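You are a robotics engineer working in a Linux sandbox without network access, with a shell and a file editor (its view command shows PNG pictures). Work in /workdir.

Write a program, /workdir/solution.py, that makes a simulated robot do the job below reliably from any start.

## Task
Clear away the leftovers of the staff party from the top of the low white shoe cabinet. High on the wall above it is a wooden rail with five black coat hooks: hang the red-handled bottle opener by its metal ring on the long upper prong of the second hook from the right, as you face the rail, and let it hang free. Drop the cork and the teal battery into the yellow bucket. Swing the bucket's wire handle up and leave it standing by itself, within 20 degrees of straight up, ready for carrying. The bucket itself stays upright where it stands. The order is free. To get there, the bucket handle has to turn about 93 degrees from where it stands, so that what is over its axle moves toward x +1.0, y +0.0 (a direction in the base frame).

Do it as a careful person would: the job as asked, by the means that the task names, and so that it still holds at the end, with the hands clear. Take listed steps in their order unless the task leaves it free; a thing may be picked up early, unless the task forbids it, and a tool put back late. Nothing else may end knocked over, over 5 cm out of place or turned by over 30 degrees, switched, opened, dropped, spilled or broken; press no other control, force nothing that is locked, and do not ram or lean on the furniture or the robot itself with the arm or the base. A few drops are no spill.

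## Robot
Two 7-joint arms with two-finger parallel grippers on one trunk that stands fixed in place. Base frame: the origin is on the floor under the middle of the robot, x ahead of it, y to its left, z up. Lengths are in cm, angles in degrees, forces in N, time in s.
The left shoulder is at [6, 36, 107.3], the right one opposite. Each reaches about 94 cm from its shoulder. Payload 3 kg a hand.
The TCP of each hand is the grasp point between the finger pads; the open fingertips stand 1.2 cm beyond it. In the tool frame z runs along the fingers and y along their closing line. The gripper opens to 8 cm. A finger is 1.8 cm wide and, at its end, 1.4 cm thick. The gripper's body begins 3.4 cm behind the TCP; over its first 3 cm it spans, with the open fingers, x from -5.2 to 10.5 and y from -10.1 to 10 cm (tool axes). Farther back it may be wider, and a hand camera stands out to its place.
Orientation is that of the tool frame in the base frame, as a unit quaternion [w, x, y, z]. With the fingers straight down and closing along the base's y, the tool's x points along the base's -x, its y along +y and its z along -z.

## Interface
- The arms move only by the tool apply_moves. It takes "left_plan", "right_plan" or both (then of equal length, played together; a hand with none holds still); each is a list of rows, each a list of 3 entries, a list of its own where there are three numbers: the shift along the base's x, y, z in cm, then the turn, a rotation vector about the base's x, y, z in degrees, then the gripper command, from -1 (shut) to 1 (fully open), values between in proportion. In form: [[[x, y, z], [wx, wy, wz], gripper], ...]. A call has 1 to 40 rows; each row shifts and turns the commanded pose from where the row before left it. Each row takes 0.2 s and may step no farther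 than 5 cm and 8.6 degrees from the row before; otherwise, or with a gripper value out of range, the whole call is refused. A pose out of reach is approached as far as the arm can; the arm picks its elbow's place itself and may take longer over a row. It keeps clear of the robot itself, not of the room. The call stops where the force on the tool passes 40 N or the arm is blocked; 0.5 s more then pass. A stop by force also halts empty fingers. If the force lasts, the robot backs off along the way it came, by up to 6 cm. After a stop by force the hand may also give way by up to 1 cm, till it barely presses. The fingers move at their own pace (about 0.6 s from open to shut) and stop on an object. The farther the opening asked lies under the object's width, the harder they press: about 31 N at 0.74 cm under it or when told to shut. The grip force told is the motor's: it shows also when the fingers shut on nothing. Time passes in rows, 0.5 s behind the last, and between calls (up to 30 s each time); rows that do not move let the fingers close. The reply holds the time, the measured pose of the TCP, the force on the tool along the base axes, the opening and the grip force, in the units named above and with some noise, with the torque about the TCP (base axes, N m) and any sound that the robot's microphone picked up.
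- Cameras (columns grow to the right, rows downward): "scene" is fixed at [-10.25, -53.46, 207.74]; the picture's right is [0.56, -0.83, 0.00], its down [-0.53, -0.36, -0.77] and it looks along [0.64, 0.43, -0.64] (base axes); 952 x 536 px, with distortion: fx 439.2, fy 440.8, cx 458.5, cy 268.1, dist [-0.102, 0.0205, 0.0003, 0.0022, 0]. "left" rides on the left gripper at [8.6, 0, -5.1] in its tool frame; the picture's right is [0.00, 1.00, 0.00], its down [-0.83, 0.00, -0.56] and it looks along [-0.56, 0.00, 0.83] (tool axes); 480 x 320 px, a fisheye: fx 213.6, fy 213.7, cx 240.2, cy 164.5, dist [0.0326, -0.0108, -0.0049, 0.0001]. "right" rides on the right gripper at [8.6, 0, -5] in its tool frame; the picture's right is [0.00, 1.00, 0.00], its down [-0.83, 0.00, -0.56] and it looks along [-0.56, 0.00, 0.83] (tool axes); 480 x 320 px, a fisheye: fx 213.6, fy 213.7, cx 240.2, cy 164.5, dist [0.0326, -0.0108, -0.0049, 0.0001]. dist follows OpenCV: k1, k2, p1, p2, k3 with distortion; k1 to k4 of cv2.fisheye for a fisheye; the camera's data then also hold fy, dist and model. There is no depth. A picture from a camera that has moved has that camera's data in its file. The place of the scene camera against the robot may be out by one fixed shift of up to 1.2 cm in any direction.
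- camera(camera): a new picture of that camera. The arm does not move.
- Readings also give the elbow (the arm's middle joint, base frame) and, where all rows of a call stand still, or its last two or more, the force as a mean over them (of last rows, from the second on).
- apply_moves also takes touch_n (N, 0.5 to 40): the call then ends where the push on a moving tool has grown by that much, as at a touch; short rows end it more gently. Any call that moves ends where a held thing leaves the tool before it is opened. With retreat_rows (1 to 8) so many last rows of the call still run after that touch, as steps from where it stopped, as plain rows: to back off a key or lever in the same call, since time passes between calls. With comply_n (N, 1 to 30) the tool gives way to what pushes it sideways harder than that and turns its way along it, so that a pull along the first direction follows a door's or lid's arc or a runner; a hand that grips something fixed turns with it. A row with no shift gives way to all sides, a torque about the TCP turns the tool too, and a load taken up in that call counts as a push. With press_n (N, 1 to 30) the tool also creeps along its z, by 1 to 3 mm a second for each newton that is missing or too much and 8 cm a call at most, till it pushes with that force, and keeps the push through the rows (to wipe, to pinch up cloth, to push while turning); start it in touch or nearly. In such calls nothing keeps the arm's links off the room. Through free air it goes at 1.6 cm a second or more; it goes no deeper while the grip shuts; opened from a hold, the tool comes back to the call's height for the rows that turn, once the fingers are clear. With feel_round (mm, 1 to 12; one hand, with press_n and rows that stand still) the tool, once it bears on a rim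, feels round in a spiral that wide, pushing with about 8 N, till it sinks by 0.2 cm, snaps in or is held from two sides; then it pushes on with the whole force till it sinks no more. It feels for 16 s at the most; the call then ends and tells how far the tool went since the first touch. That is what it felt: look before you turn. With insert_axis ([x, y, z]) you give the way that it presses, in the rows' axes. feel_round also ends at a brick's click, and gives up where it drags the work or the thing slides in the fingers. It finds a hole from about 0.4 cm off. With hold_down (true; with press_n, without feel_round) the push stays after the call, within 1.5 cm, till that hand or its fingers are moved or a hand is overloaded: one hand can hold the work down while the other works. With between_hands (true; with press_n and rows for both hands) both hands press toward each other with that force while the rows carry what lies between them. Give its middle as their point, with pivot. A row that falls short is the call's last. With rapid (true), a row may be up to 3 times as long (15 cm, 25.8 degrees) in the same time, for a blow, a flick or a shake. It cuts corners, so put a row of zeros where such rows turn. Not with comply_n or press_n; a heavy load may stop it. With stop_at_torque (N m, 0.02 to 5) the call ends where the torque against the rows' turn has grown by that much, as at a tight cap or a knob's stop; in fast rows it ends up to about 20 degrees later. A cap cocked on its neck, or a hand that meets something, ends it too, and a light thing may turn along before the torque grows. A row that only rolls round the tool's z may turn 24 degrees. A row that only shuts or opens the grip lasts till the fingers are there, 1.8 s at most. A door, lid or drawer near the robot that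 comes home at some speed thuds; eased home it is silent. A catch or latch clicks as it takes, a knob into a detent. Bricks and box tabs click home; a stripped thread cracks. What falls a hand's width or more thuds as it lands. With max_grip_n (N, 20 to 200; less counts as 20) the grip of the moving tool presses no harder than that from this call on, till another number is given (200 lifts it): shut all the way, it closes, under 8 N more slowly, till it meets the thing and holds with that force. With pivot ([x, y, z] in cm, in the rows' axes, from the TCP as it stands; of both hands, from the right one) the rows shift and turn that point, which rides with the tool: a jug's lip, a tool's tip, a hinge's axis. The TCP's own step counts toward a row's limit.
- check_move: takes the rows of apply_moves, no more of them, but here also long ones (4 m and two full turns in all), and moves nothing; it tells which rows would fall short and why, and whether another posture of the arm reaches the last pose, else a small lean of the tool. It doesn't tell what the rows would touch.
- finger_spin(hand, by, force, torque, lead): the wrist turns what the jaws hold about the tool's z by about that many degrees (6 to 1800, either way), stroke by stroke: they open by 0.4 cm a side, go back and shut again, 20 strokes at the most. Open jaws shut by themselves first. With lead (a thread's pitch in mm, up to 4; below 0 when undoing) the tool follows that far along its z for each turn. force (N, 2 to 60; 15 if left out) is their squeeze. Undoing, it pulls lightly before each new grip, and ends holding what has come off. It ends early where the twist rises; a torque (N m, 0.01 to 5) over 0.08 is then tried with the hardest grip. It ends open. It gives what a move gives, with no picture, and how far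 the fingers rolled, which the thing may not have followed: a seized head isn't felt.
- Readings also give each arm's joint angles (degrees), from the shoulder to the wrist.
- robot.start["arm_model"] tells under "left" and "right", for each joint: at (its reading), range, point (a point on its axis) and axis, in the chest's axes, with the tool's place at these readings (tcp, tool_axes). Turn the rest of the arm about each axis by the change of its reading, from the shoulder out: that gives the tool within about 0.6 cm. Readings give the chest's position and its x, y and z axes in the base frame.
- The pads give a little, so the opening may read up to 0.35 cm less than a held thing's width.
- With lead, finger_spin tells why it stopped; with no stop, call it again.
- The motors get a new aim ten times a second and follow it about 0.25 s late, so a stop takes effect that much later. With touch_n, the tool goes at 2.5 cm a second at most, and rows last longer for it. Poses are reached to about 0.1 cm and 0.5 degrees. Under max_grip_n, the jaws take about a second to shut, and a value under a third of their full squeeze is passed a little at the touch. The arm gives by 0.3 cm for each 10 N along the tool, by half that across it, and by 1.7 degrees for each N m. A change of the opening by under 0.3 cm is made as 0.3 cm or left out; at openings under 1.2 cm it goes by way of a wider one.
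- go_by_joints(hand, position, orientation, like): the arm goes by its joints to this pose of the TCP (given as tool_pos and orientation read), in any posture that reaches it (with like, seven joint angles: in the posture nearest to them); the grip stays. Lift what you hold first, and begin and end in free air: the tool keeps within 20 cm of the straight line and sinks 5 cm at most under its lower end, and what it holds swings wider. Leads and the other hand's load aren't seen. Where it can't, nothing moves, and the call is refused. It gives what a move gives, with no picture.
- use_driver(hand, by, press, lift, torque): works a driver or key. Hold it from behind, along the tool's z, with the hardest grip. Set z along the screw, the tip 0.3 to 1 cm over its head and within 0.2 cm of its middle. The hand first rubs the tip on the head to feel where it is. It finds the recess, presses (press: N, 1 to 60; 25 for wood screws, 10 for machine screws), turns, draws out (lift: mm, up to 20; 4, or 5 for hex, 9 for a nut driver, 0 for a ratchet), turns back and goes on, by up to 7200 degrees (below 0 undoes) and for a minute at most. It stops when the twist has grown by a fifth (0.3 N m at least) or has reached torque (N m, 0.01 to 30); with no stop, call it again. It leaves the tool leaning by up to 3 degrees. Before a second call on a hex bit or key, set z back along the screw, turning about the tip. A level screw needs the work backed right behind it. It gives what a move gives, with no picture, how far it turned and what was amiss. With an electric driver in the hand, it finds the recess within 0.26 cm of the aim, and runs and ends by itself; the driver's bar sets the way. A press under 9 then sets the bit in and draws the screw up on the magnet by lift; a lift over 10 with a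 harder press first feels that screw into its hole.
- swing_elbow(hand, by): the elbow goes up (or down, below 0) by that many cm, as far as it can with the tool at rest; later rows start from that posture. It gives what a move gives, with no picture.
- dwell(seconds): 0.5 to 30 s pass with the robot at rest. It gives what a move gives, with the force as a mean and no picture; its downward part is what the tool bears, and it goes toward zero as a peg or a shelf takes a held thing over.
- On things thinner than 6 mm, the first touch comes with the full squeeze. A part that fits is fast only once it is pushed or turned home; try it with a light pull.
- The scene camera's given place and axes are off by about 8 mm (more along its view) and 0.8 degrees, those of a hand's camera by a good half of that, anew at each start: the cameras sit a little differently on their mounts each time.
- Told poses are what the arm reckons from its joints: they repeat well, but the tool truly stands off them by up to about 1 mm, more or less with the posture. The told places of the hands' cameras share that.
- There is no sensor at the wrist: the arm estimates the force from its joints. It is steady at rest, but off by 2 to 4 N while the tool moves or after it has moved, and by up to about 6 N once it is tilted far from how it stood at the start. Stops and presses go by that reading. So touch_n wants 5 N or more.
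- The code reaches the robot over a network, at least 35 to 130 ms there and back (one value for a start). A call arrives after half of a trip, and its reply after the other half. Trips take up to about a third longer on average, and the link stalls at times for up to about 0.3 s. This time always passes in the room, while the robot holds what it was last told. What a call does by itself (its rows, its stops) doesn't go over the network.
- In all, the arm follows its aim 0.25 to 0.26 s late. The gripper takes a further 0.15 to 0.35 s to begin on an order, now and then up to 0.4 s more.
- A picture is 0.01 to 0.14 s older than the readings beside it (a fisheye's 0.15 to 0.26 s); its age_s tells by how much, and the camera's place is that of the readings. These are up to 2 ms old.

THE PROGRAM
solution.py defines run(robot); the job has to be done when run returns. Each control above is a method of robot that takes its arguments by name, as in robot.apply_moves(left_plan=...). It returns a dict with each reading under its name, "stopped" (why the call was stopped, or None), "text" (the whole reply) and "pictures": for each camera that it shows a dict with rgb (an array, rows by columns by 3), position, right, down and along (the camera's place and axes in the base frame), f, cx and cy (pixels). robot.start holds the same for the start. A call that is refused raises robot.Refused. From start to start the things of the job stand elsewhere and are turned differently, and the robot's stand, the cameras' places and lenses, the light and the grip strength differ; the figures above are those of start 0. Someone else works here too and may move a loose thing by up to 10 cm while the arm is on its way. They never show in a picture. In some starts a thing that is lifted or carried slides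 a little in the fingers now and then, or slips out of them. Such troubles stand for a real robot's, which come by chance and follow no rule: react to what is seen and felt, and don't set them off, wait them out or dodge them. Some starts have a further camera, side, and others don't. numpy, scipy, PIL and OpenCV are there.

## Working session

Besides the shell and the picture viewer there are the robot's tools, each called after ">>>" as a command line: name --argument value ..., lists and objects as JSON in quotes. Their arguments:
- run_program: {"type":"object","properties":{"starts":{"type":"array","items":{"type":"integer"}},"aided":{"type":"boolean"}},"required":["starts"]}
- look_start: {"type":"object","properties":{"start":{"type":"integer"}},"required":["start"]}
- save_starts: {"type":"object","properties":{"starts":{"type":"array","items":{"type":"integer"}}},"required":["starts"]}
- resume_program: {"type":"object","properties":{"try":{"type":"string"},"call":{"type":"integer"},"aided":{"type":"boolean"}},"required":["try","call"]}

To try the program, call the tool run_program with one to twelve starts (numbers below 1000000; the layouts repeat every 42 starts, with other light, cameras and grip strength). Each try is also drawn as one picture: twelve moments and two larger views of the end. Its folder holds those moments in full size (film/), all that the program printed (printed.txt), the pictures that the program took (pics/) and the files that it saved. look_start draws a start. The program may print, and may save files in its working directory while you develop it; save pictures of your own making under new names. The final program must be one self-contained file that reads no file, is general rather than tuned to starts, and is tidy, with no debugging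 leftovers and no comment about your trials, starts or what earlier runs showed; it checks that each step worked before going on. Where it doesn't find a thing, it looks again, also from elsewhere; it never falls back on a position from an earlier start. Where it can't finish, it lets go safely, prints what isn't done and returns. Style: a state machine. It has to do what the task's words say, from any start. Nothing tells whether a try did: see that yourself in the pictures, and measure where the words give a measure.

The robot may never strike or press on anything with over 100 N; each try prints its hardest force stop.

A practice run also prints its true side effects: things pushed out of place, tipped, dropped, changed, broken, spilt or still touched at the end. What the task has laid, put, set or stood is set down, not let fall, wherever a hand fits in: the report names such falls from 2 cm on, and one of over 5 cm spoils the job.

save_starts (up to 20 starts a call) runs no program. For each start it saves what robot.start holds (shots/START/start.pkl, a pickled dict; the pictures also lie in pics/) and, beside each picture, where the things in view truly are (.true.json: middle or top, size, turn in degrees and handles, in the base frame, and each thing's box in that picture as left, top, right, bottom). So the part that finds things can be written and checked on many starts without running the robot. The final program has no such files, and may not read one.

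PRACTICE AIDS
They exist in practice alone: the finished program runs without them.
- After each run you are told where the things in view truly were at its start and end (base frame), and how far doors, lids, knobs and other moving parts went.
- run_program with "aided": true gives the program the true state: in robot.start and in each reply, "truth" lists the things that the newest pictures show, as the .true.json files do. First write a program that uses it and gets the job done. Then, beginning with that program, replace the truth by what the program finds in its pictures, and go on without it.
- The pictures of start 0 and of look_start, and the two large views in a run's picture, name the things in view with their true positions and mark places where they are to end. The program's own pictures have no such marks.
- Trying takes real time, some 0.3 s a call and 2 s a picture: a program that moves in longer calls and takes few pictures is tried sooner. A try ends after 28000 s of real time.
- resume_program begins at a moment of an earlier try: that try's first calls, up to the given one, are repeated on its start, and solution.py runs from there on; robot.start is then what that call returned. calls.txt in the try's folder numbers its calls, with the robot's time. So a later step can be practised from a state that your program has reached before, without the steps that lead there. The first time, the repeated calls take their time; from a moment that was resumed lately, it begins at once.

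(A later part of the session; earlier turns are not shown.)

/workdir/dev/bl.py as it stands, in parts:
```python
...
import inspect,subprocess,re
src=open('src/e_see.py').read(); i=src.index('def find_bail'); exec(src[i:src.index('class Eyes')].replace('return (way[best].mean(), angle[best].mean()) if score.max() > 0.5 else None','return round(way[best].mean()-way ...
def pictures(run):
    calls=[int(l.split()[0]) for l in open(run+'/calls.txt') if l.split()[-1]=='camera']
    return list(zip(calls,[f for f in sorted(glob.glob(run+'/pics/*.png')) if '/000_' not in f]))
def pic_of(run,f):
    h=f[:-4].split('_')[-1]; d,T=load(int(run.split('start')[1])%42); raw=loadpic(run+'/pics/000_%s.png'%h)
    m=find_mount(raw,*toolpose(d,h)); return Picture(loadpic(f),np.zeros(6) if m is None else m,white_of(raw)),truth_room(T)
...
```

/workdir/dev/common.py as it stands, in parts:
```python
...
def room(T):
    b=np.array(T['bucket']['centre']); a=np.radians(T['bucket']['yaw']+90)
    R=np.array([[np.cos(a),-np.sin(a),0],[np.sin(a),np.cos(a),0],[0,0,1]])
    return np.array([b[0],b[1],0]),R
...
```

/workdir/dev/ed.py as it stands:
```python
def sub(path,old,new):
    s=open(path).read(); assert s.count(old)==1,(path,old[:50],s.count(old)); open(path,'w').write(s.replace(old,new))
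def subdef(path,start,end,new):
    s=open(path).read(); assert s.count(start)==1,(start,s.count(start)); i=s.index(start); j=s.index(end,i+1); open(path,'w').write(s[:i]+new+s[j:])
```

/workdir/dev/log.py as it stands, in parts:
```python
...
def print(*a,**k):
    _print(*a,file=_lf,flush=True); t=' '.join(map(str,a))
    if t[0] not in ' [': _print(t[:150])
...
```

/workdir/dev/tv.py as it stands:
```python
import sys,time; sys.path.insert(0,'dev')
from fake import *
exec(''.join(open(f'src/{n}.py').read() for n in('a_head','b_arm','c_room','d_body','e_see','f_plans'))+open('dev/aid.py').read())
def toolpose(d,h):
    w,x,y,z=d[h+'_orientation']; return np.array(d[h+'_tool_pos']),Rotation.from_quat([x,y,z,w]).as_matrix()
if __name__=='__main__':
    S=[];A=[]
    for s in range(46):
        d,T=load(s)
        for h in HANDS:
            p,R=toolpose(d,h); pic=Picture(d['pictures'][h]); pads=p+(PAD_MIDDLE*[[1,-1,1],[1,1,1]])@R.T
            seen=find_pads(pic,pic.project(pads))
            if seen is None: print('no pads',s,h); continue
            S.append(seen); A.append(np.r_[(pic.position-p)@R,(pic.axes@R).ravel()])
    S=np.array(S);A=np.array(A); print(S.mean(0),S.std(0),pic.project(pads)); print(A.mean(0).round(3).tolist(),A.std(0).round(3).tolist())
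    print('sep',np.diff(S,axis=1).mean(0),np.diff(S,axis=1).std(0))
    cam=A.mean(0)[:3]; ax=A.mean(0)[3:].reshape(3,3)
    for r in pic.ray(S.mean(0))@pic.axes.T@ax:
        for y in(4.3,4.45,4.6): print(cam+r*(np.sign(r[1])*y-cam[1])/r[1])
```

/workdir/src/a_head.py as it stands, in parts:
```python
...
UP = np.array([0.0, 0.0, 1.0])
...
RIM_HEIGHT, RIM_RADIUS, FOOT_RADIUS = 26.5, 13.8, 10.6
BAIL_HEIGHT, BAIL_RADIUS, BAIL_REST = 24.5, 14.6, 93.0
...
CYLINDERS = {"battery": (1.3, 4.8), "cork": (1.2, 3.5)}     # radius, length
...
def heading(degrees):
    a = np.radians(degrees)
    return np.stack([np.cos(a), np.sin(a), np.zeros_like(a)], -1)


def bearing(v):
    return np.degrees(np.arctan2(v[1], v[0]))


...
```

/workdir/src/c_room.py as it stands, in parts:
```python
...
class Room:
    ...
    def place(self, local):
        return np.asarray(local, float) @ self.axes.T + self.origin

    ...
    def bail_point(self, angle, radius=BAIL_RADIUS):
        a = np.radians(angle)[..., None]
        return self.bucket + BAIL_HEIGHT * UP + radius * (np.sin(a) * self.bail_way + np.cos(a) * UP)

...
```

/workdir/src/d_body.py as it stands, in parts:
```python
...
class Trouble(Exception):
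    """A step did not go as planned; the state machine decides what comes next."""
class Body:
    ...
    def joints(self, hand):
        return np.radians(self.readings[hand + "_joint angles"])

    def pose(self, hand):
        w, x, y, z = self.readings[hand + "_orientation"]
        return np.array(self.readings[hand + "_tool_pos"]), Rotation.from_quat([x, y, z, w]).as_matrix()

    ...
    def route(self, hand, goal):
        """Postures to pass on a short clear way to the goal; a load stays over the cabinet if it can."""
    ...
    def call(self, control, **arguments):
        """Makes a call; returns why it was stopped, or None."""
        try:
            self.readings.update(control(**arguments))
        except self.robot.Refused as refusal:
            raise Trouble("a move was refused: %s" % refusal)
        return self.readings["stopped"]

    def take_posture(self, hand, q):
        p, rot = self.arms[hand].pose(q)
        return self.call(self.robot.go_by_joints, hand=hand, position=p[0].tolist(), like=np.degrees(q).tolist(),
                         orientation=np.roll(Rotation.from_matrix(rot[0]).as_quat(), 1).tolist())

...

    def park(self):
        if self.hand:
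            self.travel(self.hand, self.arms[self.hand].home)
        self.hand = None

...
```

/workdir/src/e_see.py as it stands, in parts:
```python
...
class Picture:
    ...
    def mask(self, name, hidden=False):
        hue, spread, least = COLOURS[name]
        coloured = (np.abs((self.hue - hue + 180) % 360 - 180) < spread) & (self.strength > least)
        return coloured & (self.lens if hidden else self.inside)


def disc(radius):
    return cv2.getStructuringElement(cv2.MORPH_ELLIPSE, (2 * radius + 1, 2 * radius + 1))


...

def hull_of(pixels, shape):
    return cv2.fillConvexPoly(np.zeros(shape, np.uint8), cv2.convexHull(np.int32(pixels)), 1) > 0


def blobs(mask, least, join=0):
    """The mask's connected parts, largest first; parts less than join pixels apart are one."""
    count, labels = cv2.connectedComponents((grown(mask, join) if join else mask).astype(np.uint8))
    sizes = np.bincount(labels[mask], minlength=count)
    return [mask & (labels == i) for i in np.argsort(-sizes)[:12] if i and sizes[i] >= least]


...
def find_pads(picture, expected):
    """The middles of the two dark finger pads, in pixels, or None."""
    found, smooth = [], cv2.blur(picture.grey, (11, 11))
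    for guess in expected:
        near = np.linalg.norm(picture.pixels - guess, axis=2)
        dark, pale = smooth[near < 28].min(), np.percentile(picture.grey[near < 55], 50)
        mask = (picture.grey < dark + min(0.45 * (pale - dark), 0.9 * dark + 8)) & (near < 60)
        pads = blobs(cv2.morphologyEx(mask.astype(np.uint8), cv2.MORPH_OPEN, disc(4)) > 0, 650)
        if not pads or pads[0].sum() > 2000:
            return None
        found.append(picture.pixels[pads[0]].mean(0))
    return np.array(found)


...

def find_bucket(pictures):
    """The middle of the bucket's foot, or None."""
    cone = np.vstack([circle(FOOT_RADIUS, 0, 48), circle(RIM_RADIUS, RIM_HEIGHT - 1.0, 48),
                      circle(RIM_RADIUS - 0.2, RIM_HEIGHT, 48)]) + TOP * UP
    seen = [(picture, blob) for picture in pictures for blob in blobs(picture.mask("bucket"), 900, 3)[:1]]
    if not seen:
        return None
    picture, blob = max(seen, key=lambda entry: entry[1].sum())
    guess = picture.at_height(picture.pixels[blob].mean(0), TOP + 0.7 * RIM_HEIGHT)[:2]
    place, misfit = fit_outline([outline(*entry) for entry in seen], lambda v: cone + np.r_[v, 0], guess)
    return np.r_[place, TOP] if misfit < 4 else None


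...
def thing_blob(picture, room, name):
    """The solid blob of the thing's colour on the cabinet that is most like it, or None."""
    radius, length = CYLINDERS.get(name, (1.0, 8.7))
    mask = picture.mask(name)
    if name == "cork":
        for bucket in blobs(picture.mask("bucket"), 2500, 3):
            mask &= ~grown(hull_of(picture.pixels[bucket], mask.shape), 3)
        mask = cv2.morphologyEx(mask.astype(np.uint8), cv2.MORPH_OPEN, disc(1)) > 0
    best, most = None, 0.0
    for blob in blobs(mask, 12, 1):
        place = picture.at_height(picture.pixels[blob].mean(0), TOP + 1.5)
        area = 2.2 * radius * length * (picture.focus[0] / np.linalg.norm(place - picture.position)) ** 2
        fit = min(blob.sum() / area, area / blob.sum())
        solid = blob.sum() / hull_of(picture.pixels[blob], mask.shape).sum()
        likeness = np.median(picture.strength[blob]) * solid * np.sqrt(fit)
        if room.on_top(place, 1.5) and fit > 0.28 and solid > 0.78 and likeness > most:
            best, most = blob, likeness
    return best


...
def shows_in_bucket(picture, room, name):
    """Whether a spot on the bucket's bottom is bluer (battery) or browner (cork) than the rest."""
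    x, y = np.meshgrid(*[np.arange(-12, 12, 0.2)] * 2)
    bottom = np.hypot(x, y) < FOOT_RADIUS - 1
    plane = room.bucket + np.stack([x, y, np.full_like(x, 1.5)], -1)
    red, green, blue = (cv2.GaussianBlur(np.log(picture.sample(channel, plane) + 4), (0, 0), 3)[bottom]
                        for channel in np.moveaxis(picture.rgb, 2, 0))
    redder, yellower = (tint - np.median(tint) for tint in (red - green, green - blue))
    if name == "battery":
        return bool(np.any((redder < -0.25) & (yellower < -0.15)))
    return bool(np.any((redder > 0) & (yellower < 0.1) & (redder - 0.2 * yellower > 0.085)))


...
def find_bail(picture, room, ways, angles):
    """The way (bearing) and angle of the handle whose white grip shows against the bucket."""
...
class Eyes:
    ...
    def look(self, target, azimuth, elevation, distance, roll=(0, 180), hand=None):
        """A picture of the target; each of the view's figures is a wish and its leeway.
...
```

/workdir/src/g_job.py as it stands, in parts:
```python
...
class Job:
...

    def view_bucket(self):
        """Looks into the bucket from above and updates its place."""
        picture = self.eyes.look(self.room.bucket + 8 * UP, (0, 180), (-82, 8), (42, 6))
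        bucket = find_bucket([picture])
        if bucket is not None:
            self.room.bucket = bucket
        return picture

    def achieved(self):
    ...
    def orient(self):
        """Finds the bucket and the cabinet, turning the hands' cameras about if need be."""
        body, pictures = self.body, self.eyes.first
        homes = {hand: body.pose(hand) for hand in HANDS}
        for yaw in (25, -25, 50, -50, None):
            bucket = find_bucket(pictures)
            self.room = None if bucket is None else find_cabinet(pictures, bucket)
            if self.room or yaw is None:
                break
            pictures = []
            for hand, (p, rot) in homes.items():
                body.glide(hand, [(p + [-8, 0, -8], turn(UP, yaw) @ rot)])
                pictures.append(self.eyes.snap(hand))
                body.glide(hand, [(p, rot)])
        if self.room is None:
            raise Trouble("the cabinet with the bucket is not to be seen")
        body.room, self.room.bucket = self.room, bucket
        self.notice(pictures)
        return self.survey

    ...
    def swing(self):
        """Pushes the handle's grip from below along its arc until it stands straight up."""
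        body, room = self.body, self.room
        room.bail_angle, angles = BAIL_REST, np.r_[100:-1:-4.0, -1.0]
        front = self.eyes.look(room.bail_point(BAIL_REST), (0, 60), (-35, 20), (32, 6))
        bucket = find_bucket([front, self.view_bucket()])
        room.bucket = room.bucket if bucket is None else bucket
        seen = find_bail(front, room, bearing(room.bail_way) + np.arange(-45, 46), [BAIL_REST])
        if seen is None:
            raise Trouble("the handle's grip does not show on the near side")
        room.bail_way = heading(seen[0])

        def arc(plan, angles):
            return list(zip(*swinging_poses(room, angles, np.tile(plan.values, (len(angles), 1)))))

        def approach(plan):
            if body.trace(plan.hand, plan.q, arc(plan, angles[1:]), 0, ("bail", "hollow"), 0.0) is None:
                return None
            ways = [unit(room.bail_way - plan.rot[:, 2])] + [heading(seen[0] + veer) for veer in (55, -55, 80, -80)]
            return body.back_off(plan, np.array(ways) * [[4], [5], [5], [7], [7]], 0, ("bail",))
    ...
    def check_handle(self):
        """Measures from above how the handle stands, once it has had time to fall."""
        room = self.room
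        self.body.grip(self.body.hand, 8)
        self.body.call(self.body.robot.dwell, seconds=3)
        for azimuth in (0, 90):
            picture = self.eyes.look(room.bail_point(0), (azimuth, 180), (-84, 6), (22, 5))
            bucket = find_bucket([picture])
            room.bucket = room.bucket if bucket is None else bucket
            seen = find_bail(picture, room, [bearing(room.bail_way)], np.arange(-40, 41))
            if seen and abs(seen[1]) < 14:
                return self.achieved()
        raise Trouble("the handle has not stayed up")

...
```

View /tmp/m.png

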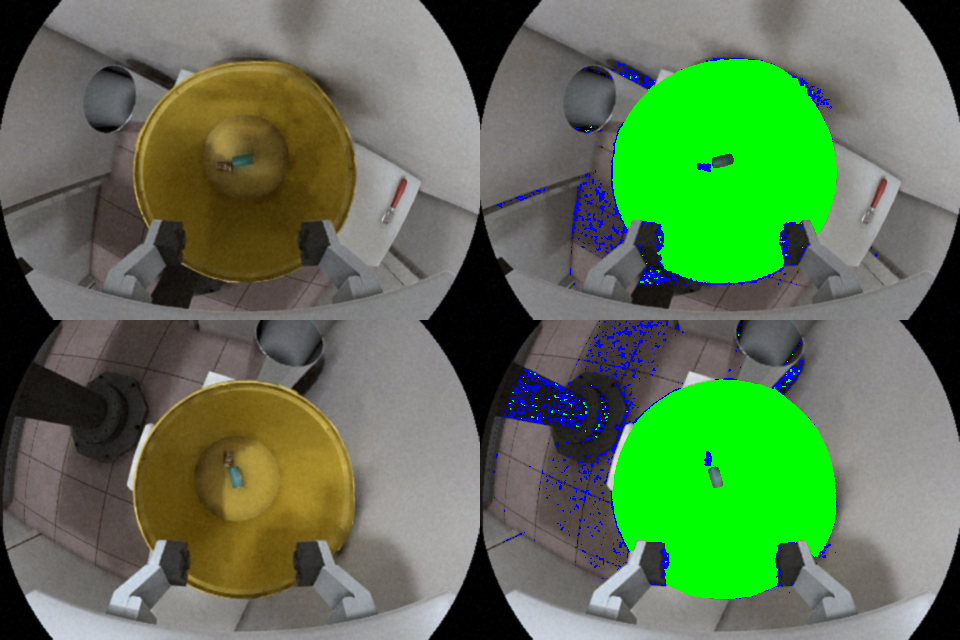

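```bash
cd /workdir; export OMP_NUM_THREADS=1 OPENBLAS_NUM_THREADS=1; cat > /tmp/e.py <<'EOF'
import sys; sys.path.insert(0,'dev')
from ed import *
f='src/e_see.py'
sub(f,'''def hull_of(''','''def without_specks(mask, radius):
    return cv2.morphologyEx(mask.astype(np.uint8), cv2.MORPH_OPEN, disc(radius)) > 0


def hull_of(''')
sub(f,'blobs(cv2.morphologyEx(mask.astype(np.uint8), cv2.MORPH_OPEN, disc(4)) > 0, 650)','blobs(without_specks(mask, 4), 650)')
sub(f,'mask = cv2.morphologyEx(mask.astype(np.uint8), cv2.MORPH_OPEN, disc(1)) > 0','mask = without_specks(mask, 1)')
sub(f,'''    seen = [(picture, blob) for picture in pictures for blob in blobs(picture.mask("bucket"), 900, 3)[:1]]''','''    seen = [(picture, blob) for picture in pictures for blob in bucket_blobs(picture)]''')
sub(f,'''        for bucket in blobs(picture.mask("bucket"), 2500, 3):''','''        for bucket in bucket_blobs(picture, 2500):''')
sub(f,'''def find_bucket(''','''def bucket_blobs(picture, least=900):
    """The largest yellow blob, if there is one."""
    return blobs(without_specks(picture.mask("bucket"), 2), least, 3)[:1]


def find_bucket(''')
sub(f,'''    bottom = np.hypot(x, y) < FOOT_RADIUS - 1
''','''    bottom = np.hypot(x, y) < FOOT_RADIUS
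''')
sub(f,'+ 4), (0, 0), 3)[bottom]','+ 4), (0, 0), 2)[bottom]')
sub(f,'(redder - 0.2 * yellower > 0.085)','(redder - 0.45 * yellower > 0.145)')
f='src/g_job.py'
sub(f,'''    def view_bucket(self):
        """Looks into the bucket from above and updates its place."""
        picture = self.eyes.look(self.room.bucket + 8 * UP, (0, 180), (-82, 8), (42, 6))
        bucket = find_bucket([picture])
        if bucket is not None:
            self.room.bucket = bucket
        return picture
''','''    def place_bucket(self, pictures):
        """Updates the bucket's place, if it shows in the pictures."""
        bucket = find_bucket(pictures)
        if bucket is not None:
            self.room.bucket = bucket

    def view_bucket(self):
        """Looks into the bucket from above and updates its place."""
        picture = self.eyes.look(self.room.bucket + 8 * UP, (0, 180), (-82, 8), (42, 6))
        self.place_bucket([picture])
        return picture
''')
sub(f,'''        bucket = find_bucket(pictures)
        if bucket is not None:
            room.bucket = bucket
        measured''','''        self.place_bucket(pictures)
        measured''')
sub(f,'''        room.bail_angle, angles = BAIL_REST, np.r_[100:-1:-4.0, -1.0]
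        front = self.eyes.look(room.bail_point(BAIL_REST), (0, 60), (-35, 20), (32, 6))
        bucket = find_bucket([front, self.view_bucket()])
        room.bucket = room.bucket if bucket is None else bucket
        seen = find_bail(front, room, bearing(room.bail_way) + np.arange(-45, 46), [BAIL_REST])
        if seen is None:
            raise Trouble("the handle's grip does not show on the near side")
        room.bail_way = heading(seen[0])
''','''        front = self.eyes.look(room.bail_point(BAIL_REST), (0, 60), (-35, 20), (32, 6))
        self.place_bucket([front, self.view_bucket()])
        seen = find_bail(front, room, bearing(room.bail_way) + np.arange(-45, 46), BAIL_REST + np.arange(-8, 9))
        if seen is None:
            return self.check_handle
        room.bail_way, room.bail_angle = heading(seen[0]), BAIL_REST
        angles = np.r_[100:-1:-4.0, -1.0]
''')
sub(f,'''            bucket = find_bucket([picture])
            room.bucket = room.bucket if bucket is None else bucket
''','''            self.place_bucket([picture])
''')
sub(f,'raise Trouble("the handle has not stayed up")','raise Trouble("the handle does not show upright")')
f='src/d_body.py'
subdef(f,'    def take_posture(','    def park(self','''    def take_posture(self, hand, goal, splits=2):
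        """One move by the joints; if the robot refuses it, it is made in two halves."""
        p, rot = self.arms[hand].pose(goal)
        try:
            stopped = self.call(self.robot.go_by_joints, hand=hand, position=p[0].tolist(),
                                orientation=np.roll(Rotation.from_matrix(rot[0]).as_quat(), 1).tolist(),
                                like=np.degrees(goal).tolist())
        except Trouble:
            if not splits:
                raise
            for q in ((self.joints(hand) + goal) / 2, goal):
                self.take_posture(hand, q, splits - 1)
        else:
            if stopped:
                raise Trouble(stopped)

    def travel(self, hand, goal):
        """Takes the arm to a posture through free air, in short legs."""
        if self.hand not in (None, hand):
            self.park()
        stops, self.hand = self.route(hand, goal), hand
        for a, b in zip(stops, stops[1:]):
            legs = int(np.ceil(np.max(np.abs(b - a) / [0.6, 0.5, 0.6, 0.6, 0.9, 0.7, 1.3])))
            for q in np.linspace(a, b, legs + 1)[1:]:
                self.take_posture(hand, q)

''')
EOF
python3 /tmp/e.py; cat > dev/bk5.py <<'EOF'
import sys; sys.path.insert(0,'dev')
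from bl import *
E=[];C={}
for run in sorted(glob.glob('runs/01[347]_start*')):
    if not os.path.exists(run+'/log.txt'): continue
    L=open(run+'/log.txt').read(); P=pictures(run); T={}
    for name in CYLINDERS:
        m=re.findall(r'\[(\d+)\|[^\]]*\] drop '+name,L); T[name]=int(m[-1]) if m else 1e9
    for n in re.findall(r'\[(\d+)\|[^\]]*\] check_bucket ',L):
        f=[f for c,f in P if c>int(n)][0]; pic,room=pic_of(run,f); b=find_bucket([pic])
        if b is None: print('none',f); continue
        E.append(np.linalg.norm(b-room.bucket)); room.bucket=b
        for name in CYLINDERS:
            k=(name,int(n)>T[name],shows_in_bucket(pic,room,name)); C[k]=C.get(k,0)+1
            if k[1]!=k[2]: print(f,k)
print(np.percentile(E,[50,90,100]),C)
EOF
python3 dev/bk5.py; cat dev/tv2.py; python3 dev/tv2.py 2>&1 | tail -8 | cut -c1-200; dev/mk.sh log
```

```text
[0.27 0.77 1.05] {('battery', True, True): 53, ('cork', False, False): 25, ('cork', True, True): 34, ('battery', False, False): 6}
import sys; sys.path.insert(0,'dev')
from tv import *
for s in map(int,sys.argv[1:]):
    d,T=load(s); tr=truth_room(T); t0=time.time(); pics=[]; ms=[]
    for h in HANDS:
        m=find_mount(d['pictures'][h],*toolpose(d,h)); ms.append(m)
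        pics.append(Picture(d['pictures'][h],m if m is not None else np.zeros(6),white_of(d['pictures'][h])))
    b=find_bucket(pics); r=find_cabinet(pics,b) if b is not None else None
    out='%d mount %s %s'%(s,*[None if m is None else m[:3].round(1) for m in ms])
    out+=' bucket %s'%(None if b is None else (b-tr.bucket)[:2])
    if r is None: print(out,'NO ROOM'); continue
    out+=' room %s %.1f'%(tr.local(r.origin)[:2],r.yaw-tr.yaw); r.bucket=b
    for n in('cork','battery','opener'):
        t=find_thing(pics,r,n)
        if t is None or n not in tr.things: out+=' %s:%s'%(n[0],'none' if t is None else 'extra'); continue
        out+=' %s:%.1f'%(n[0],np.linalg.norm((t.centre-tr.things[n].centre)[:2]))+'/%.0f'%np.degrees(np.arccos(np.clip(t.along@tr.things[n].along,-1,1)))
    print(out,'%.1fs'%(time.time()-t0),flush=True)
```

```bash
cd /workdir; export OMP_NUM_THREADS=1 OPENBLAS_NUM_THREADS=1; (python3 dev/tv2.py $(seq 0 22) > /tmp/a.txt & python3 dev/tv2.py $(seq 23 45) > /tmp/b.txt; wait); cat /tmp/a.txt /tmp/b.txt | sed 's/mount.*bucket/b/' | cut -c1-120
```

```text
0 b [0.61 0.04] room [ 0.01 -0.05] -0.0 c:0.3/0 b:0.5/0 o:0.2/4 1.0s
1 b [ 0.54 -0.19] room [-0.19  0.03] -0.2 c:0.3/0 b:0.1/0 o:0.2/4 0.9s
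2 b [0.19 0.39] room [-0.04  0.37] 0.2 c:0.4/90 b:0.5/0 o:0.1/4 0.9s
3 b [0.1  0.01] room [-0.75  0.16] -0.0 c:0.8/0 b:0.6/0 o:5.7/174 0.8s
4 b [-0.3 -0.3] room [-0.39 -0.4 ] -0.0 c:0.7/0 b:0.3/0 o:5.4/175 0.8s
5 b [0.22 0.07] room [-0.38  0.21] 0.0 c:0.4/0 b:0.2/0 o:0.4/4 1.0s
6 b [0.13 0.24] room [-0.68  0.27] -0.3 c:1.0/0 b:0.7/0 o:0.9/5 1.1s
7 b [ 0.38 -0.04] room [-0.2  -0.16] -0.4 c:0.2/0 b:0.2/0 o:1.6/5 1.4s
8 b [ 0.55 -0.22] room [-0.24 -0.8 ] -0.4 c:0.6/0 b:0.7/0 o:0.8/4 1.4s
9 b [ 1.19 -0.07] room [ 0.83 -0.15] 0.0 c:0.8/0 b:0.9/0 o:1.2/4 1.3s
10 b [0.22 0.07] room [0.14 0.21] -0.0 c:0.2/0 b:0.2/0 o:0.4/4 1.2s
11 b [ 0.1  -0.05] room [-0.63 -0.2 ] -0.2 c:0.6/0 b:0.5/0 o:0.5/4 1.0s
12 b [-0.37 -0.34] room [-0.77 -0.43] -0.3 c:1.0/0 b:0.9/0 o:4.8/176 0.8s
13 b [0.11 0.25] room [ 0.1  -0.16] -0.0 c:0.2/0 b:0.3/0 o:0.2/4 0.8s
14 b [0.1  0.28] room [-0.12  0.49] 0.2 c:0.4/0 b:0.4/0 o:0.5/5 0.8s
15 b [ 0.5  -0.01] room [-0.11  0.07] -0.1 c:none b:0.3/0 o:0.2/4 0.7s
16 b [ 0.36 -0.07] room [ 0.02 -0.09] 0.3 c:0.1/0 b:0.3/0 o:0.1/4 0.7s
17 b [0.28 0.1 ] room [-0.56  0.24] -0.0 c:0.3/0 b:0.3/0 o:0.2/4 0.7s
18 b [0.28 0.03] room [-0.32  0.18] 0.0 c:extra b:0.2/0 o:4.8/174 0.8s
19 b [0.22 0.03] room [-0.38 -0.06] 0.0 c:0.4/0 b:0.2/0 o:5.2/176 0.8s
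20 b [-0.27  0.47] room [-0.95  0.11] -0.5 c:extra b:0.9/0 o:0.8/4 0.8s
21 b [ 0.45 -0.05] room [-0.16 -0.15] -0.0 c:none b:0.1/0 o:0.3/5 0.8s
22 b [-0.13  0.35] room [-0.51  0.73] 0.0 c:1.1/0 b:0.7/0 o:0.9/4 0.8s
23 b [0.29 0.28] room [-0.18 -0.03] -0.2 c:none b:0.3/0 o:0.3/4 1.4s
24 b [ 0.82 -0.21] room [ 0.27 -0.15] 0.4 c:1.4/0 b:0.8/0 o:5.7/175 1.3s
25 b [ 0.3  -0.18] room [-0.28 -0.29] -0.0 c:0.5/0 b:0.4/0 o:5.9/174 1.4s
26 b [ 0.57 -0.3 ] room [ 0.22 -0.39] 0.0 c:0.5/0 b:0.6/0 o:5.7/176 1.7s
27 b [0.21 0.65] room [-0.33  0.83] 0.0 c:1.1/0 b:0.8/0 o:5.6/175 1.3s
28 b [-0.09  0.24] room [-0.25  0.36] 0.5 c:0.2/0 b:0.2/0 o:0.2/4 0.8s
29 b [0.57 0.12] room [-0.03  0.27] 0.0 c:0.1/90 b:0.6/0 o:5.2/176 0.8s
30 b [ 0.22 -0.26] room [-0.14 -0.36] -0.0 c:0.5/0 b:0.4/0 o:5.2/175 0.9s
31 b [ 0.25 -0.01] room [-0.21 -0.12] -0.1 c:0.4/0 b:0.1/0 o:5.1/176 0.8s
32 b [0.1  0.39] room [-0.    0.28] 0.0 c:0.1/0 b:0.2/0 o:0.4/4 0.8s
33 b [ 0.33 -0.01] room [-0.29 -0.14] -0.4 c:0.6/0 b:0.2/0 o:5.4/174 0.9s
34 b [0.16 0.25] room [-0.3   0.08] -0.1 c:0.2/0 b:0.2/0 o:0.3/4 0.8s
35 b [ 0.39 -0.07] room [-0.21  0.08] -0.0 c:0.3/0 b:0.3/0 o:0.4/4 0.9s
36 b [-0.07 -0.07] room [-0.16 -0.17] 0.0 c:0.5/90 b:0.6/0 o:0.4/4 0.8s
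37 b [ 0.18 -0.22] room [-0.67 -0.05] 0.0 c:0.7/0 b:0.8/0 o:1.1/4 0.8s
38 b [-0.26 -0.04] room [-1.07  0.1 ] -0.0 c:none b:0.7/0 o:1.0/4 0.8s
39 b [-0.14  0.  ] room [-0.49  0.13] 0.0 c:0.6/0 b:0.5/0 o:0.5/4 0.8s
40 b [0.46 0.45] room [-0.01 -0.45] -0.3 c:1.0/0 b:0.3/0 o:0.2/4 0.8s
41 b [-0.13 -0.06] room [-0.73  0.08] 0.0 c:0.7/90 b:0.6/0 o:5.0/175 0.8s
42 b [0.18 0.4 ] room [-0.42  0.54] 0.0 c:0.6/0 b:0.6/0 o:5.1/175 0.8s
43 b [1.13 0.1 ] room [0.12 0.39] 0.0 c:0.6/0 b:0.7/0 o:0.6/5 1.0s
44 b [-0.32  0.17] room [-0.79  0.28] 0.2 c:0.7/0 b:1.0/0 o:0.6/4 0.8s
45 b [0.26 0.06] room [-0.56 -0.29] -0.0 c:0.5/0 b:0.4/0 o:0.6/4 0.8s
```

>>> run_program --starts '[24,26,27,28,29,30,31,32,33,34,35,37]' --aided true

```text
start 24: the program ran to its end; ended at 292 s after 178 calls; force stops 0; side effects: none; picture: runs/018_start24/film.png
truly, at the start (base frame, cm): bottle opener middle [79.3, -24.4, 51.2], turned 84.0 degrees; fourth coat hooks hook top [84.5, -14.0, 166.8], turned -90.0 degrees; battery middle [69.5, -23.3, 52.4], turned 64.0 degrees; bucket middle [75.0, 15.0, 63.2], turned -90.0 degrees; cork middle [73.0, -6.1, 51.7], turned 131.0 degrees; bucket handle middle [61.7, 15.0, 73.8], turned to 93.0 degrees (shut 93.0, open -93.0); key cabinet door middle [65.1, 69.8, 148.0], turned to 0.0 degrees (shut 0.0, open 105.0)
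truly, at the end (base frame, cm): bottle opener middle [82.1, -14.5, 161.1], turned -17.0 degrees; fourth coat hooks hook top [84.5, -14.0, 166.8], turned -90.0 degrees; battery middle [68.9, 12.6, 51.7], turned 104.0 degrees; bucket middle [75.5, 15.0, 63.2], turned -90.0 degrees; cork middle [74.2, 8.3, 51.5], turned 132.0 degrees; bucket handle middle [75.1, 15.0, 87.8], turned to 2.0 degrees (shut 93.0, open -93.0); key cabinet door middle [65.1, 69.8, 148.0], turned to 0.0 degrees (shut 0.0, open 105.0)
truly, parts that move: bucket handle turns from 93 (shut) to -93 (open) degrees: 93 at the start, 2 to 93 on the way, 2 at the end; key cabinet door turns from 0 (shut) to 105 (open) degrees: 0 at the start, 0 to 0 on the way, 0 at the end; shoe cabinet flap turns from 0 (shut) to 90 (open) degrees: -0 at the start, -0 to -0 on the way, -0 at the end
END cpu 33 lay_down

start 26: the program ran to its end; ended at 281 s after 167 calls; force stops 0; side effects: none; picture: runs/018_start26/film.png
truly, at the start (base frame, cm): bottle opener middle [69.8, -41.3, 51.2], turned 126.0 degrees; fourth coat hooks hook top [79.5, -34.0, 166.8], turned -90.0 degrees; battery middle [61.2, -24.3, 52.4], turned 67.0 degrees; bucket middle [70.0, -5.0, 63.2], turned -90.0 degrees; cork middle [73.0, -54.3, 51.7], turned 148.0 degrees; bucket handle middle [56.7, -5.0, 73.8], turned to 93.0 degrees (shut 93.0, open -93.0); key cabinet door middle [60.1, 49.8, 148.0], turned to 0.0 degrees (shut 0.0, open 105.0)
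truly, at the end (base frame, cm): bottle opener middle [76.9, -34.4, 161.1], turned -9.0 degrees; fourth coat hooks hook top [79.5, -34.0, 166.8], turned -90.0 degrees; bucket middle [70.3, -5.4, 63.2], turned -90.0 degrees; cork middle [70.4, -5.1, 52.1], turned 168.0 degrees; bucket handle middle [70.1, -5.4, 87.8], turned to 0.8 degrees (shut 93.0, open -93.0); key cabinet door middle [60.1, 49.8, 148.0], turned to 0.0 degrees (shut 0.0, open 105.0)
truly, parts that move: bucket handle turns from 93 (shut) to -93 (open) degrees: 93 at the start, 0.8 to 93 on the way, 0.8 at the end; key cabinet door turns from 0 (shut) to 105 (open) degrees: 0 at the start, 0 to 0 on the way, 0 at the end; shoe cabinet flap turns from 0 (shut) to 90 (open) degrees: -0 at the start, -0 to -0 on the way, -0 at the end
lay_down: stopped (right hand): the held thing left the tool; the commanded pose is now the measured one
END cpu 33 lay_down

start 27: the program ran to its end; ended at 337 s after 206 calls; force stops 0; side effects: none; picture: runs/018_start27/film.png
truly, at the start (base frame, cm): bottle opener middle [65.1, 34.2, 51.2], turned -62.0 degrees; fourth coat hooks hook top [73.2, 39.2, 166.8], turned -45.0 degrees; battery middle [68.2, 46.4, 52.4], turned -49.0 degrees; bucket middle [46.0, 53.0, 63.2], turned -45.0 degrees; cork middle [78.0, 26.9, 51.7], turned -43.0 degrees; bucket handle middle [36.6, 43.6, 73.8], turned to 93.0 degrees (shut 93.0, open -93.0)
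truly, at the end (base frame, cm): bottle opener middle [71.2, 37.2, 161.3], turned 47.0 degrees; fourth coat hooks hook top [73.2, 39.2, 166.8], turned -45.0 degrees; battery middle [63.8, 51.9, 52.4], turned -48.0 degrees; bucket middle [46.5, 53.7, 63.2], turned -46.0 degrees; cork middle [42.2, 47.8, 51.5], turned -33.0 degrees; bucket handle middle [46.1, 53.3, 87.8], turned to 2.7 degrees (shut 93.0, open -93.0)
truly, parts that move: bucket handle turns from 93 (shut) to -93 (open) degrees: 93 at the start, 2.7 to 93 on the way, 2.7 at the end; shoe cabinet flap turns from 0 (shut) to 90 (open) degrees: -0 at the start, -0 to -0 on the way, -0 at the end
grasp: stopped in row 6 (left hand): the held thing left the tool; the commanded pose is now the measured one
Not done: the battery is not in the bucket.
END cpu 51 put_off lay_down put_off put_off put_off put_off

start 28: the program ran to its end; ended at 330 s after 209 calls; force stops 0; side effects: none; picture: runs/018_start28/film.png
truly, at the start (base frame, cm): bottle opener middle [68.4, -4.7, 51.2], turned 130.0 degrees; fourth coat hooks hook top [74.5, -4.0, 166.8], turned -90.0 degrees; battery middle [68.5, 6.8, 52.4], turned 113.0 degrees; bucket middle [65.0, 25.0, 63.2], turned -90.0 degrees; cork middle [72.2, -19.6, 51.7], turned -99.0 degrees; bucket handle middle [51.7, 25.0, 73.8], turned to 93.0 degrees (shut 93.0, open -93.0)
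truly, at the end (base frame, cm): bottle opener middle [72.0, -4.4, 161.0], turned -18.0 degrees; fourth coat hooks hook top [74.5, -4.0, 166.8], turned -90.0 degrees; battery middle [60.5, 24.2, 51.7], turned 112.0 degrees; bucket middle [65.4, 25.4, 63.2], turned -90.0 degrees; cork middle [66.3, 23.0, 51.5], turned -59.0 degrees; bucket handle middle [65.4, 25.4, 87.8], turned to 0.2 degrees (shut 93.0, open -93.0)
truly, parts that move: bucket handle turns from 93 (shut) to -93 (open) degrees: 93 at the start, 0.2 to 93 on the way, 0.2 at the end; shoe cabinet flap turns from 0 (shut) to 90 (open) degrees: -0 at the start, -0 to -0 on the way, -0 at the end
grasp: stopped in row 6 (right hand): the held thing left the tool; the commanded pose is now the measured one
reach: the opener is no longer where it was
END cpu 39

start 29: the program ran to its end; ended at 283 s after 165 calls; force stops 0; side effects: none; picture: runs/018_start29/film.png
truly, at the start (base frame, cm): bottle opener middle [69.5, -28.4, 51.2], turned 178.0 degrees; fourth coat hooks hook top [79.5, -29.0, 166.8], turned -90.0 degrees; battery middle [82.6, -34.6, 52.4], turned -38.0 degrees; bucket middle [70.0, 0.0, 63.2], turned -90.0 degrees; cork middle [73.0, -40.0, 51.7], turned 179.0 degrees; bucket handle middle [56.7, 0.0, 73.8], turned to 93.0 degrees (shut 93.0, open -93.0); key cabinet door middle [60.1, 54.8, 148.0], turned to 0.0 degrees (shut 0.0, open 105.0)
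truly, at the end (base frame, cm): bottle opener middle [76.7, -29.2, 161.2], turned -5.0 degrees; fourth coat hooks hook top [79.5, -29.0, 166.8], turned -90.0 degrees; battery middle [76.5, 0.5, 52.8], turned -175.0 degrees; bucket middle [70.4, 0.0, 63.2], turned -90.0 degrees; cork middle [70.4, 0.1, 52.1], turned -151.0 degrees; bucket handle middle [70.3, 0.0, 87.8], turned to 0.4 degrees (shut 93.0, open -93.0); key cabinet door middle [60.1, 54.8, 148.0], turned to 0.0 degrees (shut 0.0, open 105.0)
truly, parts that move: bucket handle turns from 93 (shut) to -93 (open) degrees: 93 at the start, 0.4 to 93 on the way, 0.4 at the end; key cabinet door turns from 0 (shut) to 105 (open) degrees: 0 at the start, 0 to 0 on the way, 0 at the end; shoe cabinet flap turns from 0 (shut) to 90 (open) degrees: -0 at the start, -0 to -0 on the way, -0 at the end
END cpu 33 lay_down

start 30: the program ran to its end; ended at 339 s after 210 calls; force stops 0; side effects: none; picture: runs/018_start30/film.png
truly, at the start (base frame, cm): bottle opener middle [68.0, -34.2, 51.2], turned 159.0 degrees; fourth coat hooks hook top [84.5, -29.0, 166.8], turned -90.0 degrees; battery middle [75.7, -44.5, 52.4], turned -164.0 degrees; bucket middle [75.0, 0.0, 63.2], turned -90.0 degrees; cork middle [82.3, -41.1, 51.7], turned 101.0 degrees; bucket handle middle [61.7, 0.0, 73.8], turned to 93.0 degrees (shut 93.0, open -93.0); key cabinet door middle [65.1, 54.8, 148.0], turned to 0.0 degrees (shut 0.0, open 105.0)
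truly, at the end (base frame, cm): bottle opener middle [81.7, -29.4, 161.2], turned -2.0 degrees; fourth coat hooks hook top [84.5, -29.0, 166.8], turned -90.0 degrees; battery middle [78.3, -11.3, 51.3], turned -79.0 degrees; bucket middle [76.0, 0.4, 63.2], turned -89.0 degrees; cork middle [83.4, 1.4, 52.1], turned 23.0 degrees; bucket handle middle [75.4, 0.4, 87.8], turned to 2.3 degrees (shut 93.0, open -93.0); key cabinet door middle [65.1, 54.8, 148.0], turned to 0.0 degrees (shut 0.0, open 105.0)
truly, parts that move: bucket handle turns from 93 (shut) to -93 (open) degrees: 93 at the start, 2.3 to 93 on the way, 2.3 at the end; key cabinet door turns from 0 (shut) to 105 (open) degrees: 0 at the start, 0 to 0 on the way, 0 at the end; shoe cabinet flap turns from 0 (shut) to 90 (open) degrees: -0 at the start, -0 to -0 on the way, -0 at the end
drop: stopped (right hand): the held thing left the tool; the commanded pose is now the measured one
Not done: the battery is not in the bucket.
END cpu 49 put_off lay_down put_off put_off put_off

start 31: the program ran to its end; ended at 350 s after 207 calls; force stops 0; side effects: none; picture: runs/018_start31/film.png
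truly, at the start (base frame, cm): bottle opener middle [74.0, -31.9, 51.2], turned 179.0 degrees; battery middle [74.3, -22.5, 52.4], turned -132.0 degrees; bucket middle [70.0, 0.0, 63.2], turned -90.0 degrees; cork middle [81.0, -43.1, 51.7], turned 94.0 degrees; bucket handle middle [56.7, 0.0, 73.8], turned to 93.0 degrees (shut 93.0, open -93.0); key cabinet door middle [60.1, 54.8, 148.0], turned to 0.0 degrees (shut 0.0, open 105.0)
truly, at the end (base frame, cm): bottle opener middle [76.7, -29.0, 161.3], turned -5.0 degrees; bucket middle [70.0, 0.0, 63.2], turned -90.0 degrees; cork middle [72.2, 6.2, 51.5], turned -117.0 degrees; bucket handle middle [69.8, 0.0, 87.8], turned to 0.9 degrees (shut 93.0, open -93.0); key cabinet door middle [60.1, 54.8, 148.0], turned to 0.0 degrees (shut 0.0, open 105.0)
truly, parts that move: bucket handle turns from 93 (shut) to -93 (open) degrees: 93 at the start, 0.9 to 93 on the way, 0.9 at the end; key cabinet door turns from 0 (shut) to 105 (open) degrees: 0 at the start, 0 to 0 on the way, 0 at the end; shoe cabinet flap turns from 0 (shut) to 90 (open) degrees: -0 at the start, -0 to -0 on the way, -0 at the end
END cpu 46 put_off lay_down

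start 32: the program ran to its end; ended at 291 s after 181 calls; force stops 0; side effects: none; picture: runs/018_start32/film.png
truly, at the start (base frame, cm): bottle opener middle [66.7, -16.8, 51.2], turned -101.0 degrees; fourth coat hooks hook top [74.5, -4.0, 166.8], turned -90.0 degrees; battery middle [77.2, -10.4, 52.4], turned -102.0 degrees; bucket middle [65.0, 25.0, 63.2], turned -90.0 degrees; cork middle [63.7, 3.1, 51.7], turned -179.0 degrees; bucket handle middle [51.7, 25.0, 73.8], turned to 93.0 degrees (shut 93.0, open -93.0)
truly, at the end (base frame, cm): bottle opener middle [72.1, -3.7, 161.1], turned 17.0 degrees; fourth coat hooks hook top [74.5, -4.0, 166.8], turned -90.0 degrees; battery middle [63.7, 27.5, 51.7], turned 167.0 degrees; bucket middle [65.3, 24.5, 63.2], turned -90.0 degrees; cork middle [68.8, 25.1, 51.5], turned -70.0 degrees; bucket handle middle [65.0, 24.5, 87.8], turned to 1.1 degrees (shut 93.0, open -93.0)
truly, parts that move: bucket handle turns from 93 (shut) to -93 (open) degrees: 93 at the start, 1.1 to 93 on the way, 1.1 at the end; shoe cabinet flap turns from 0 (shut) to 90 (open) degrees: -0 at the start, -0 to -0 on the way, -0 at the end
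END cpu 37 lay_down

start 33: the program ran to its end; ended at 251 s after 147 calls; force stops 0; side effects: none; picture: runs/018_start33/film.png
truly, at the start (base frame, cm): bottle opener middle [81.4, -28.8, 51.2], turned 47.0 degrees; battery middle [63.5, -14.4, 52.4], turned 164.0 degrees; bucket middle [75.0, 15.0, 63.2], turned -90.0 degrees; cork middle [66.9, -23.2, 51.7], turned 104.0 degrees; bucket handle middle [61.7, 15.0, 73.8], turned to 93.0 degrees (shut 93.0, open -93.0); key cabinet door middle [65.1, 69.8, 148.0], turned to 0.0 degrees (shut 0.0, open 105.0)
truly, at the end (base frame, cm): bottle opener middle [81.7, -14.3, 161.3], turned -2.0 degrees; battery middle [76.9, 16.3, 51.7], turned -36.0 degrees; bucket middle [76.1, 15.3, 63.2], turned -90.0 degrees; cork middle [80.7, 14.8, 51.5], turned -124.0 degrees; bucket handle middle [75.4, 15.3, 87.8], turned to 3.1 degrees (shut 93.0, open -93.0); key cabinet door middle [65.1, 69.8, 148.0], turned to 0.0 degrees (shut 0.0, open 105.0)
truly, parts that move: bucket handle turns from 93 (shut) to -93 (open) degrees: 93 at the start, 3.1 to 93 on the way, 3.1 at the end; key cabinet door turns from 0 (shut) to 105 (open) degrees: 0 at the start, 0 to 0 on the way, 0 at the end; shoe cabinet flap turns from 0 (shut) to 90 (open) degrees: -0 at the start, -0 to -0 on the way, -0 at the end
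END cpu 28

start 34: the program ran to its end; ended at 282 s after 169 calls; force stops 0; side effects: none; picture: runs/018_start34/film.png
truly, at the start (base frame, cm): bottle opener middle [72.3, 21.5, 51.2], turned -48.0 degrees; fourth coat hooks hook top [76.7, 35.7, 166.8], turned -45.0 degrees; battery middle [58.5, 26.9, 52.4], turned -100.0 degrees; bucket middle [49.5, 49.5, 63.2], turned -45.0 degrees; cork middle [63.6, 19.8, 51.7], turned 167.0 degrees; bucket handle middle [40.1, 40.1, 73.8], turned to 93.0 degrees (shut 93.0, open -93.0)
truly, at the end (base frame, cm): bottle opener middle [74.7, 33.7, 161.2], turned 37.0 degrees; fourth coat hooks hook top [76.7, 35.7, 166.8], turned -45.0 degrees; battery middle [48.8, 53.8, 51.7], turned -134.0 degrees; bucket middle [49.5, 50.3, 63.2], turned -44.0 degrees; cork middle [48.0, 42.0, 52.5], turned 176.0 degrees; bucket handle middle [49.3, 50.0, 87.8], turned to 1.7 degrees (shut 93.0, open -93.0)
truly, parts that move: bucket handle turns from 93 (shut) to -93 (open) degrees: 93 at the start, 1.7 to 93 on the way, 1.7 at the end; shoe cabinet flap turns from 0 (shut) to 90 (open) degrees: -0 at the start, -0 to -0 on the way, -0 at the end
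END cpu 34 lay_down

start 35: the program ran to its end; ended at 232 s after 142 calls; force stops 0; side effects: none; picture: runs/018_start35/film.png
truly, at the start (base frame, cm): bottle opener middle [72.2, -36.8, 51.2], turned 17.0 degrees; fourth coat hooks hook top [84.5, -34.0, 166.8], turned -90.0 degrees; battery middle [72.0, -29.9, 52.4], turned 100.0 degrees; bucket middle [75.0, -5.0, 63.2], turned -90.0 degrees; cork middle [74.3, -52.7, 51.7], turned -50.0 degrees; bucket handle middle [61.7, -5.0, 73.8], turned to 93.0 degrees (shut 93.0, open -93.0); key cabinet door middle [65.1, 49.8, 148.0], turned to 0.0 degrees (shut 0.0, open 105.0)
truly, at the end (base frame, cm): bottle opener middle [81.8, -34.1, 161.2], turned -11.0 degrees; fourth coat hooks hook top [84.5, -34.0, 166.8], turned -90.0 degrees; battery middle [76.1, -6.8, 51.7], turned -82.0 degrees; bucket middle [75.6, -5.0, 63.2], turned -90.0 degrees; cork middle [69.9, 0.7, 52.1], turned 141.0 degrees; bucket handle middle [75.5, -5.0, 87.8], turned to 0.4 degrees (shut 93.0, open -93.0); key cabinet door middle [65.1, 49.8, 148.0], turned to 0.0 degrees (shut 0.0, open 105.0)
truly, parts that move: bucket handle turns from 93 (shut) to -93 (open) degrees: 93 at the start, 0.4 to 93 on the way, 0.4 at the end; key cabinet door turns from 0 (shut) to 105 (open) degrees: 0 at the start, 0 to 0 on the way, 0 at the end; shoe cabinet flap turns from 0 (shut) to 90 (open) degrees: -0 at the start, -0 to -0 on the way, -0 at the end
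END cpu 28

start 37: the program ran to its end; ended at 304 s after 184 calls; force stops 0; side effects: none; picture: runs/018_start37/film.png
truly, at the start (base frame, cm): bottle opener middle [79.8, -28.9, 51.2], turned 85.0 degrees; fourth coat hooks hook top [79.5, -34.0, 166.8], turned -90.0 degrees; battery middle [64.1, -35.0, 52.4], turned 151.0 degrees; bucket middle [70.0, -5.0, 63.2], turned -90.0 degrees; cork middle [72.0, -53.7, 51.7], turned -101.0 degrees; bucket handle middle [56.7, -5.0, 73.8], turned to 93.0 degrees (shut 93.0, open -93.0); key cabinet door middle [60.1, 49.8, 148.0], turned to 0.0 degrees (shut 0.0, open 105.0)
truly, at the end (base frame, cm): bottle opener middle [77.1, -34.6, 161.1], turned -16.0 degrees; fourth coat hooks hook top [79.5, -34.0, 166.8], turned -90.0 degrees; battery middle [67.6, -2.4, 51.7], turned -138.0 degrees; bucket middle [70.5, -5.2, 63.2], turned -90.0 degrees; cork middle [78.5, -6.7, 51.5], turned -113.0 degrees; bucket handle middle [70.0, -5.2, 87.8], turned to 2.3 degrees (shut 93.0, open -93.0); key cabinet door middle [60.1, 49.8, 148.0], turned to 0.0 degrees (shut 0.0, open 105.0)
truly, parts that move: bucket handle turns from 93 (shut) to -93 (open) degrees: 93 at the start, 2.3 to 93 on the way, 2.3 at the end; key cabinet door turns from 0 (shut) to 105 (open) degrees: 0 at the start, 0 to 0 on the way, 0 at the end; shoe cabinet flap turns from 0 (shut) to 90 (open) degrees: -0 at the start, -0 to -0 on the way, -0 at the end
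END cpu 35 drag lay_down
```

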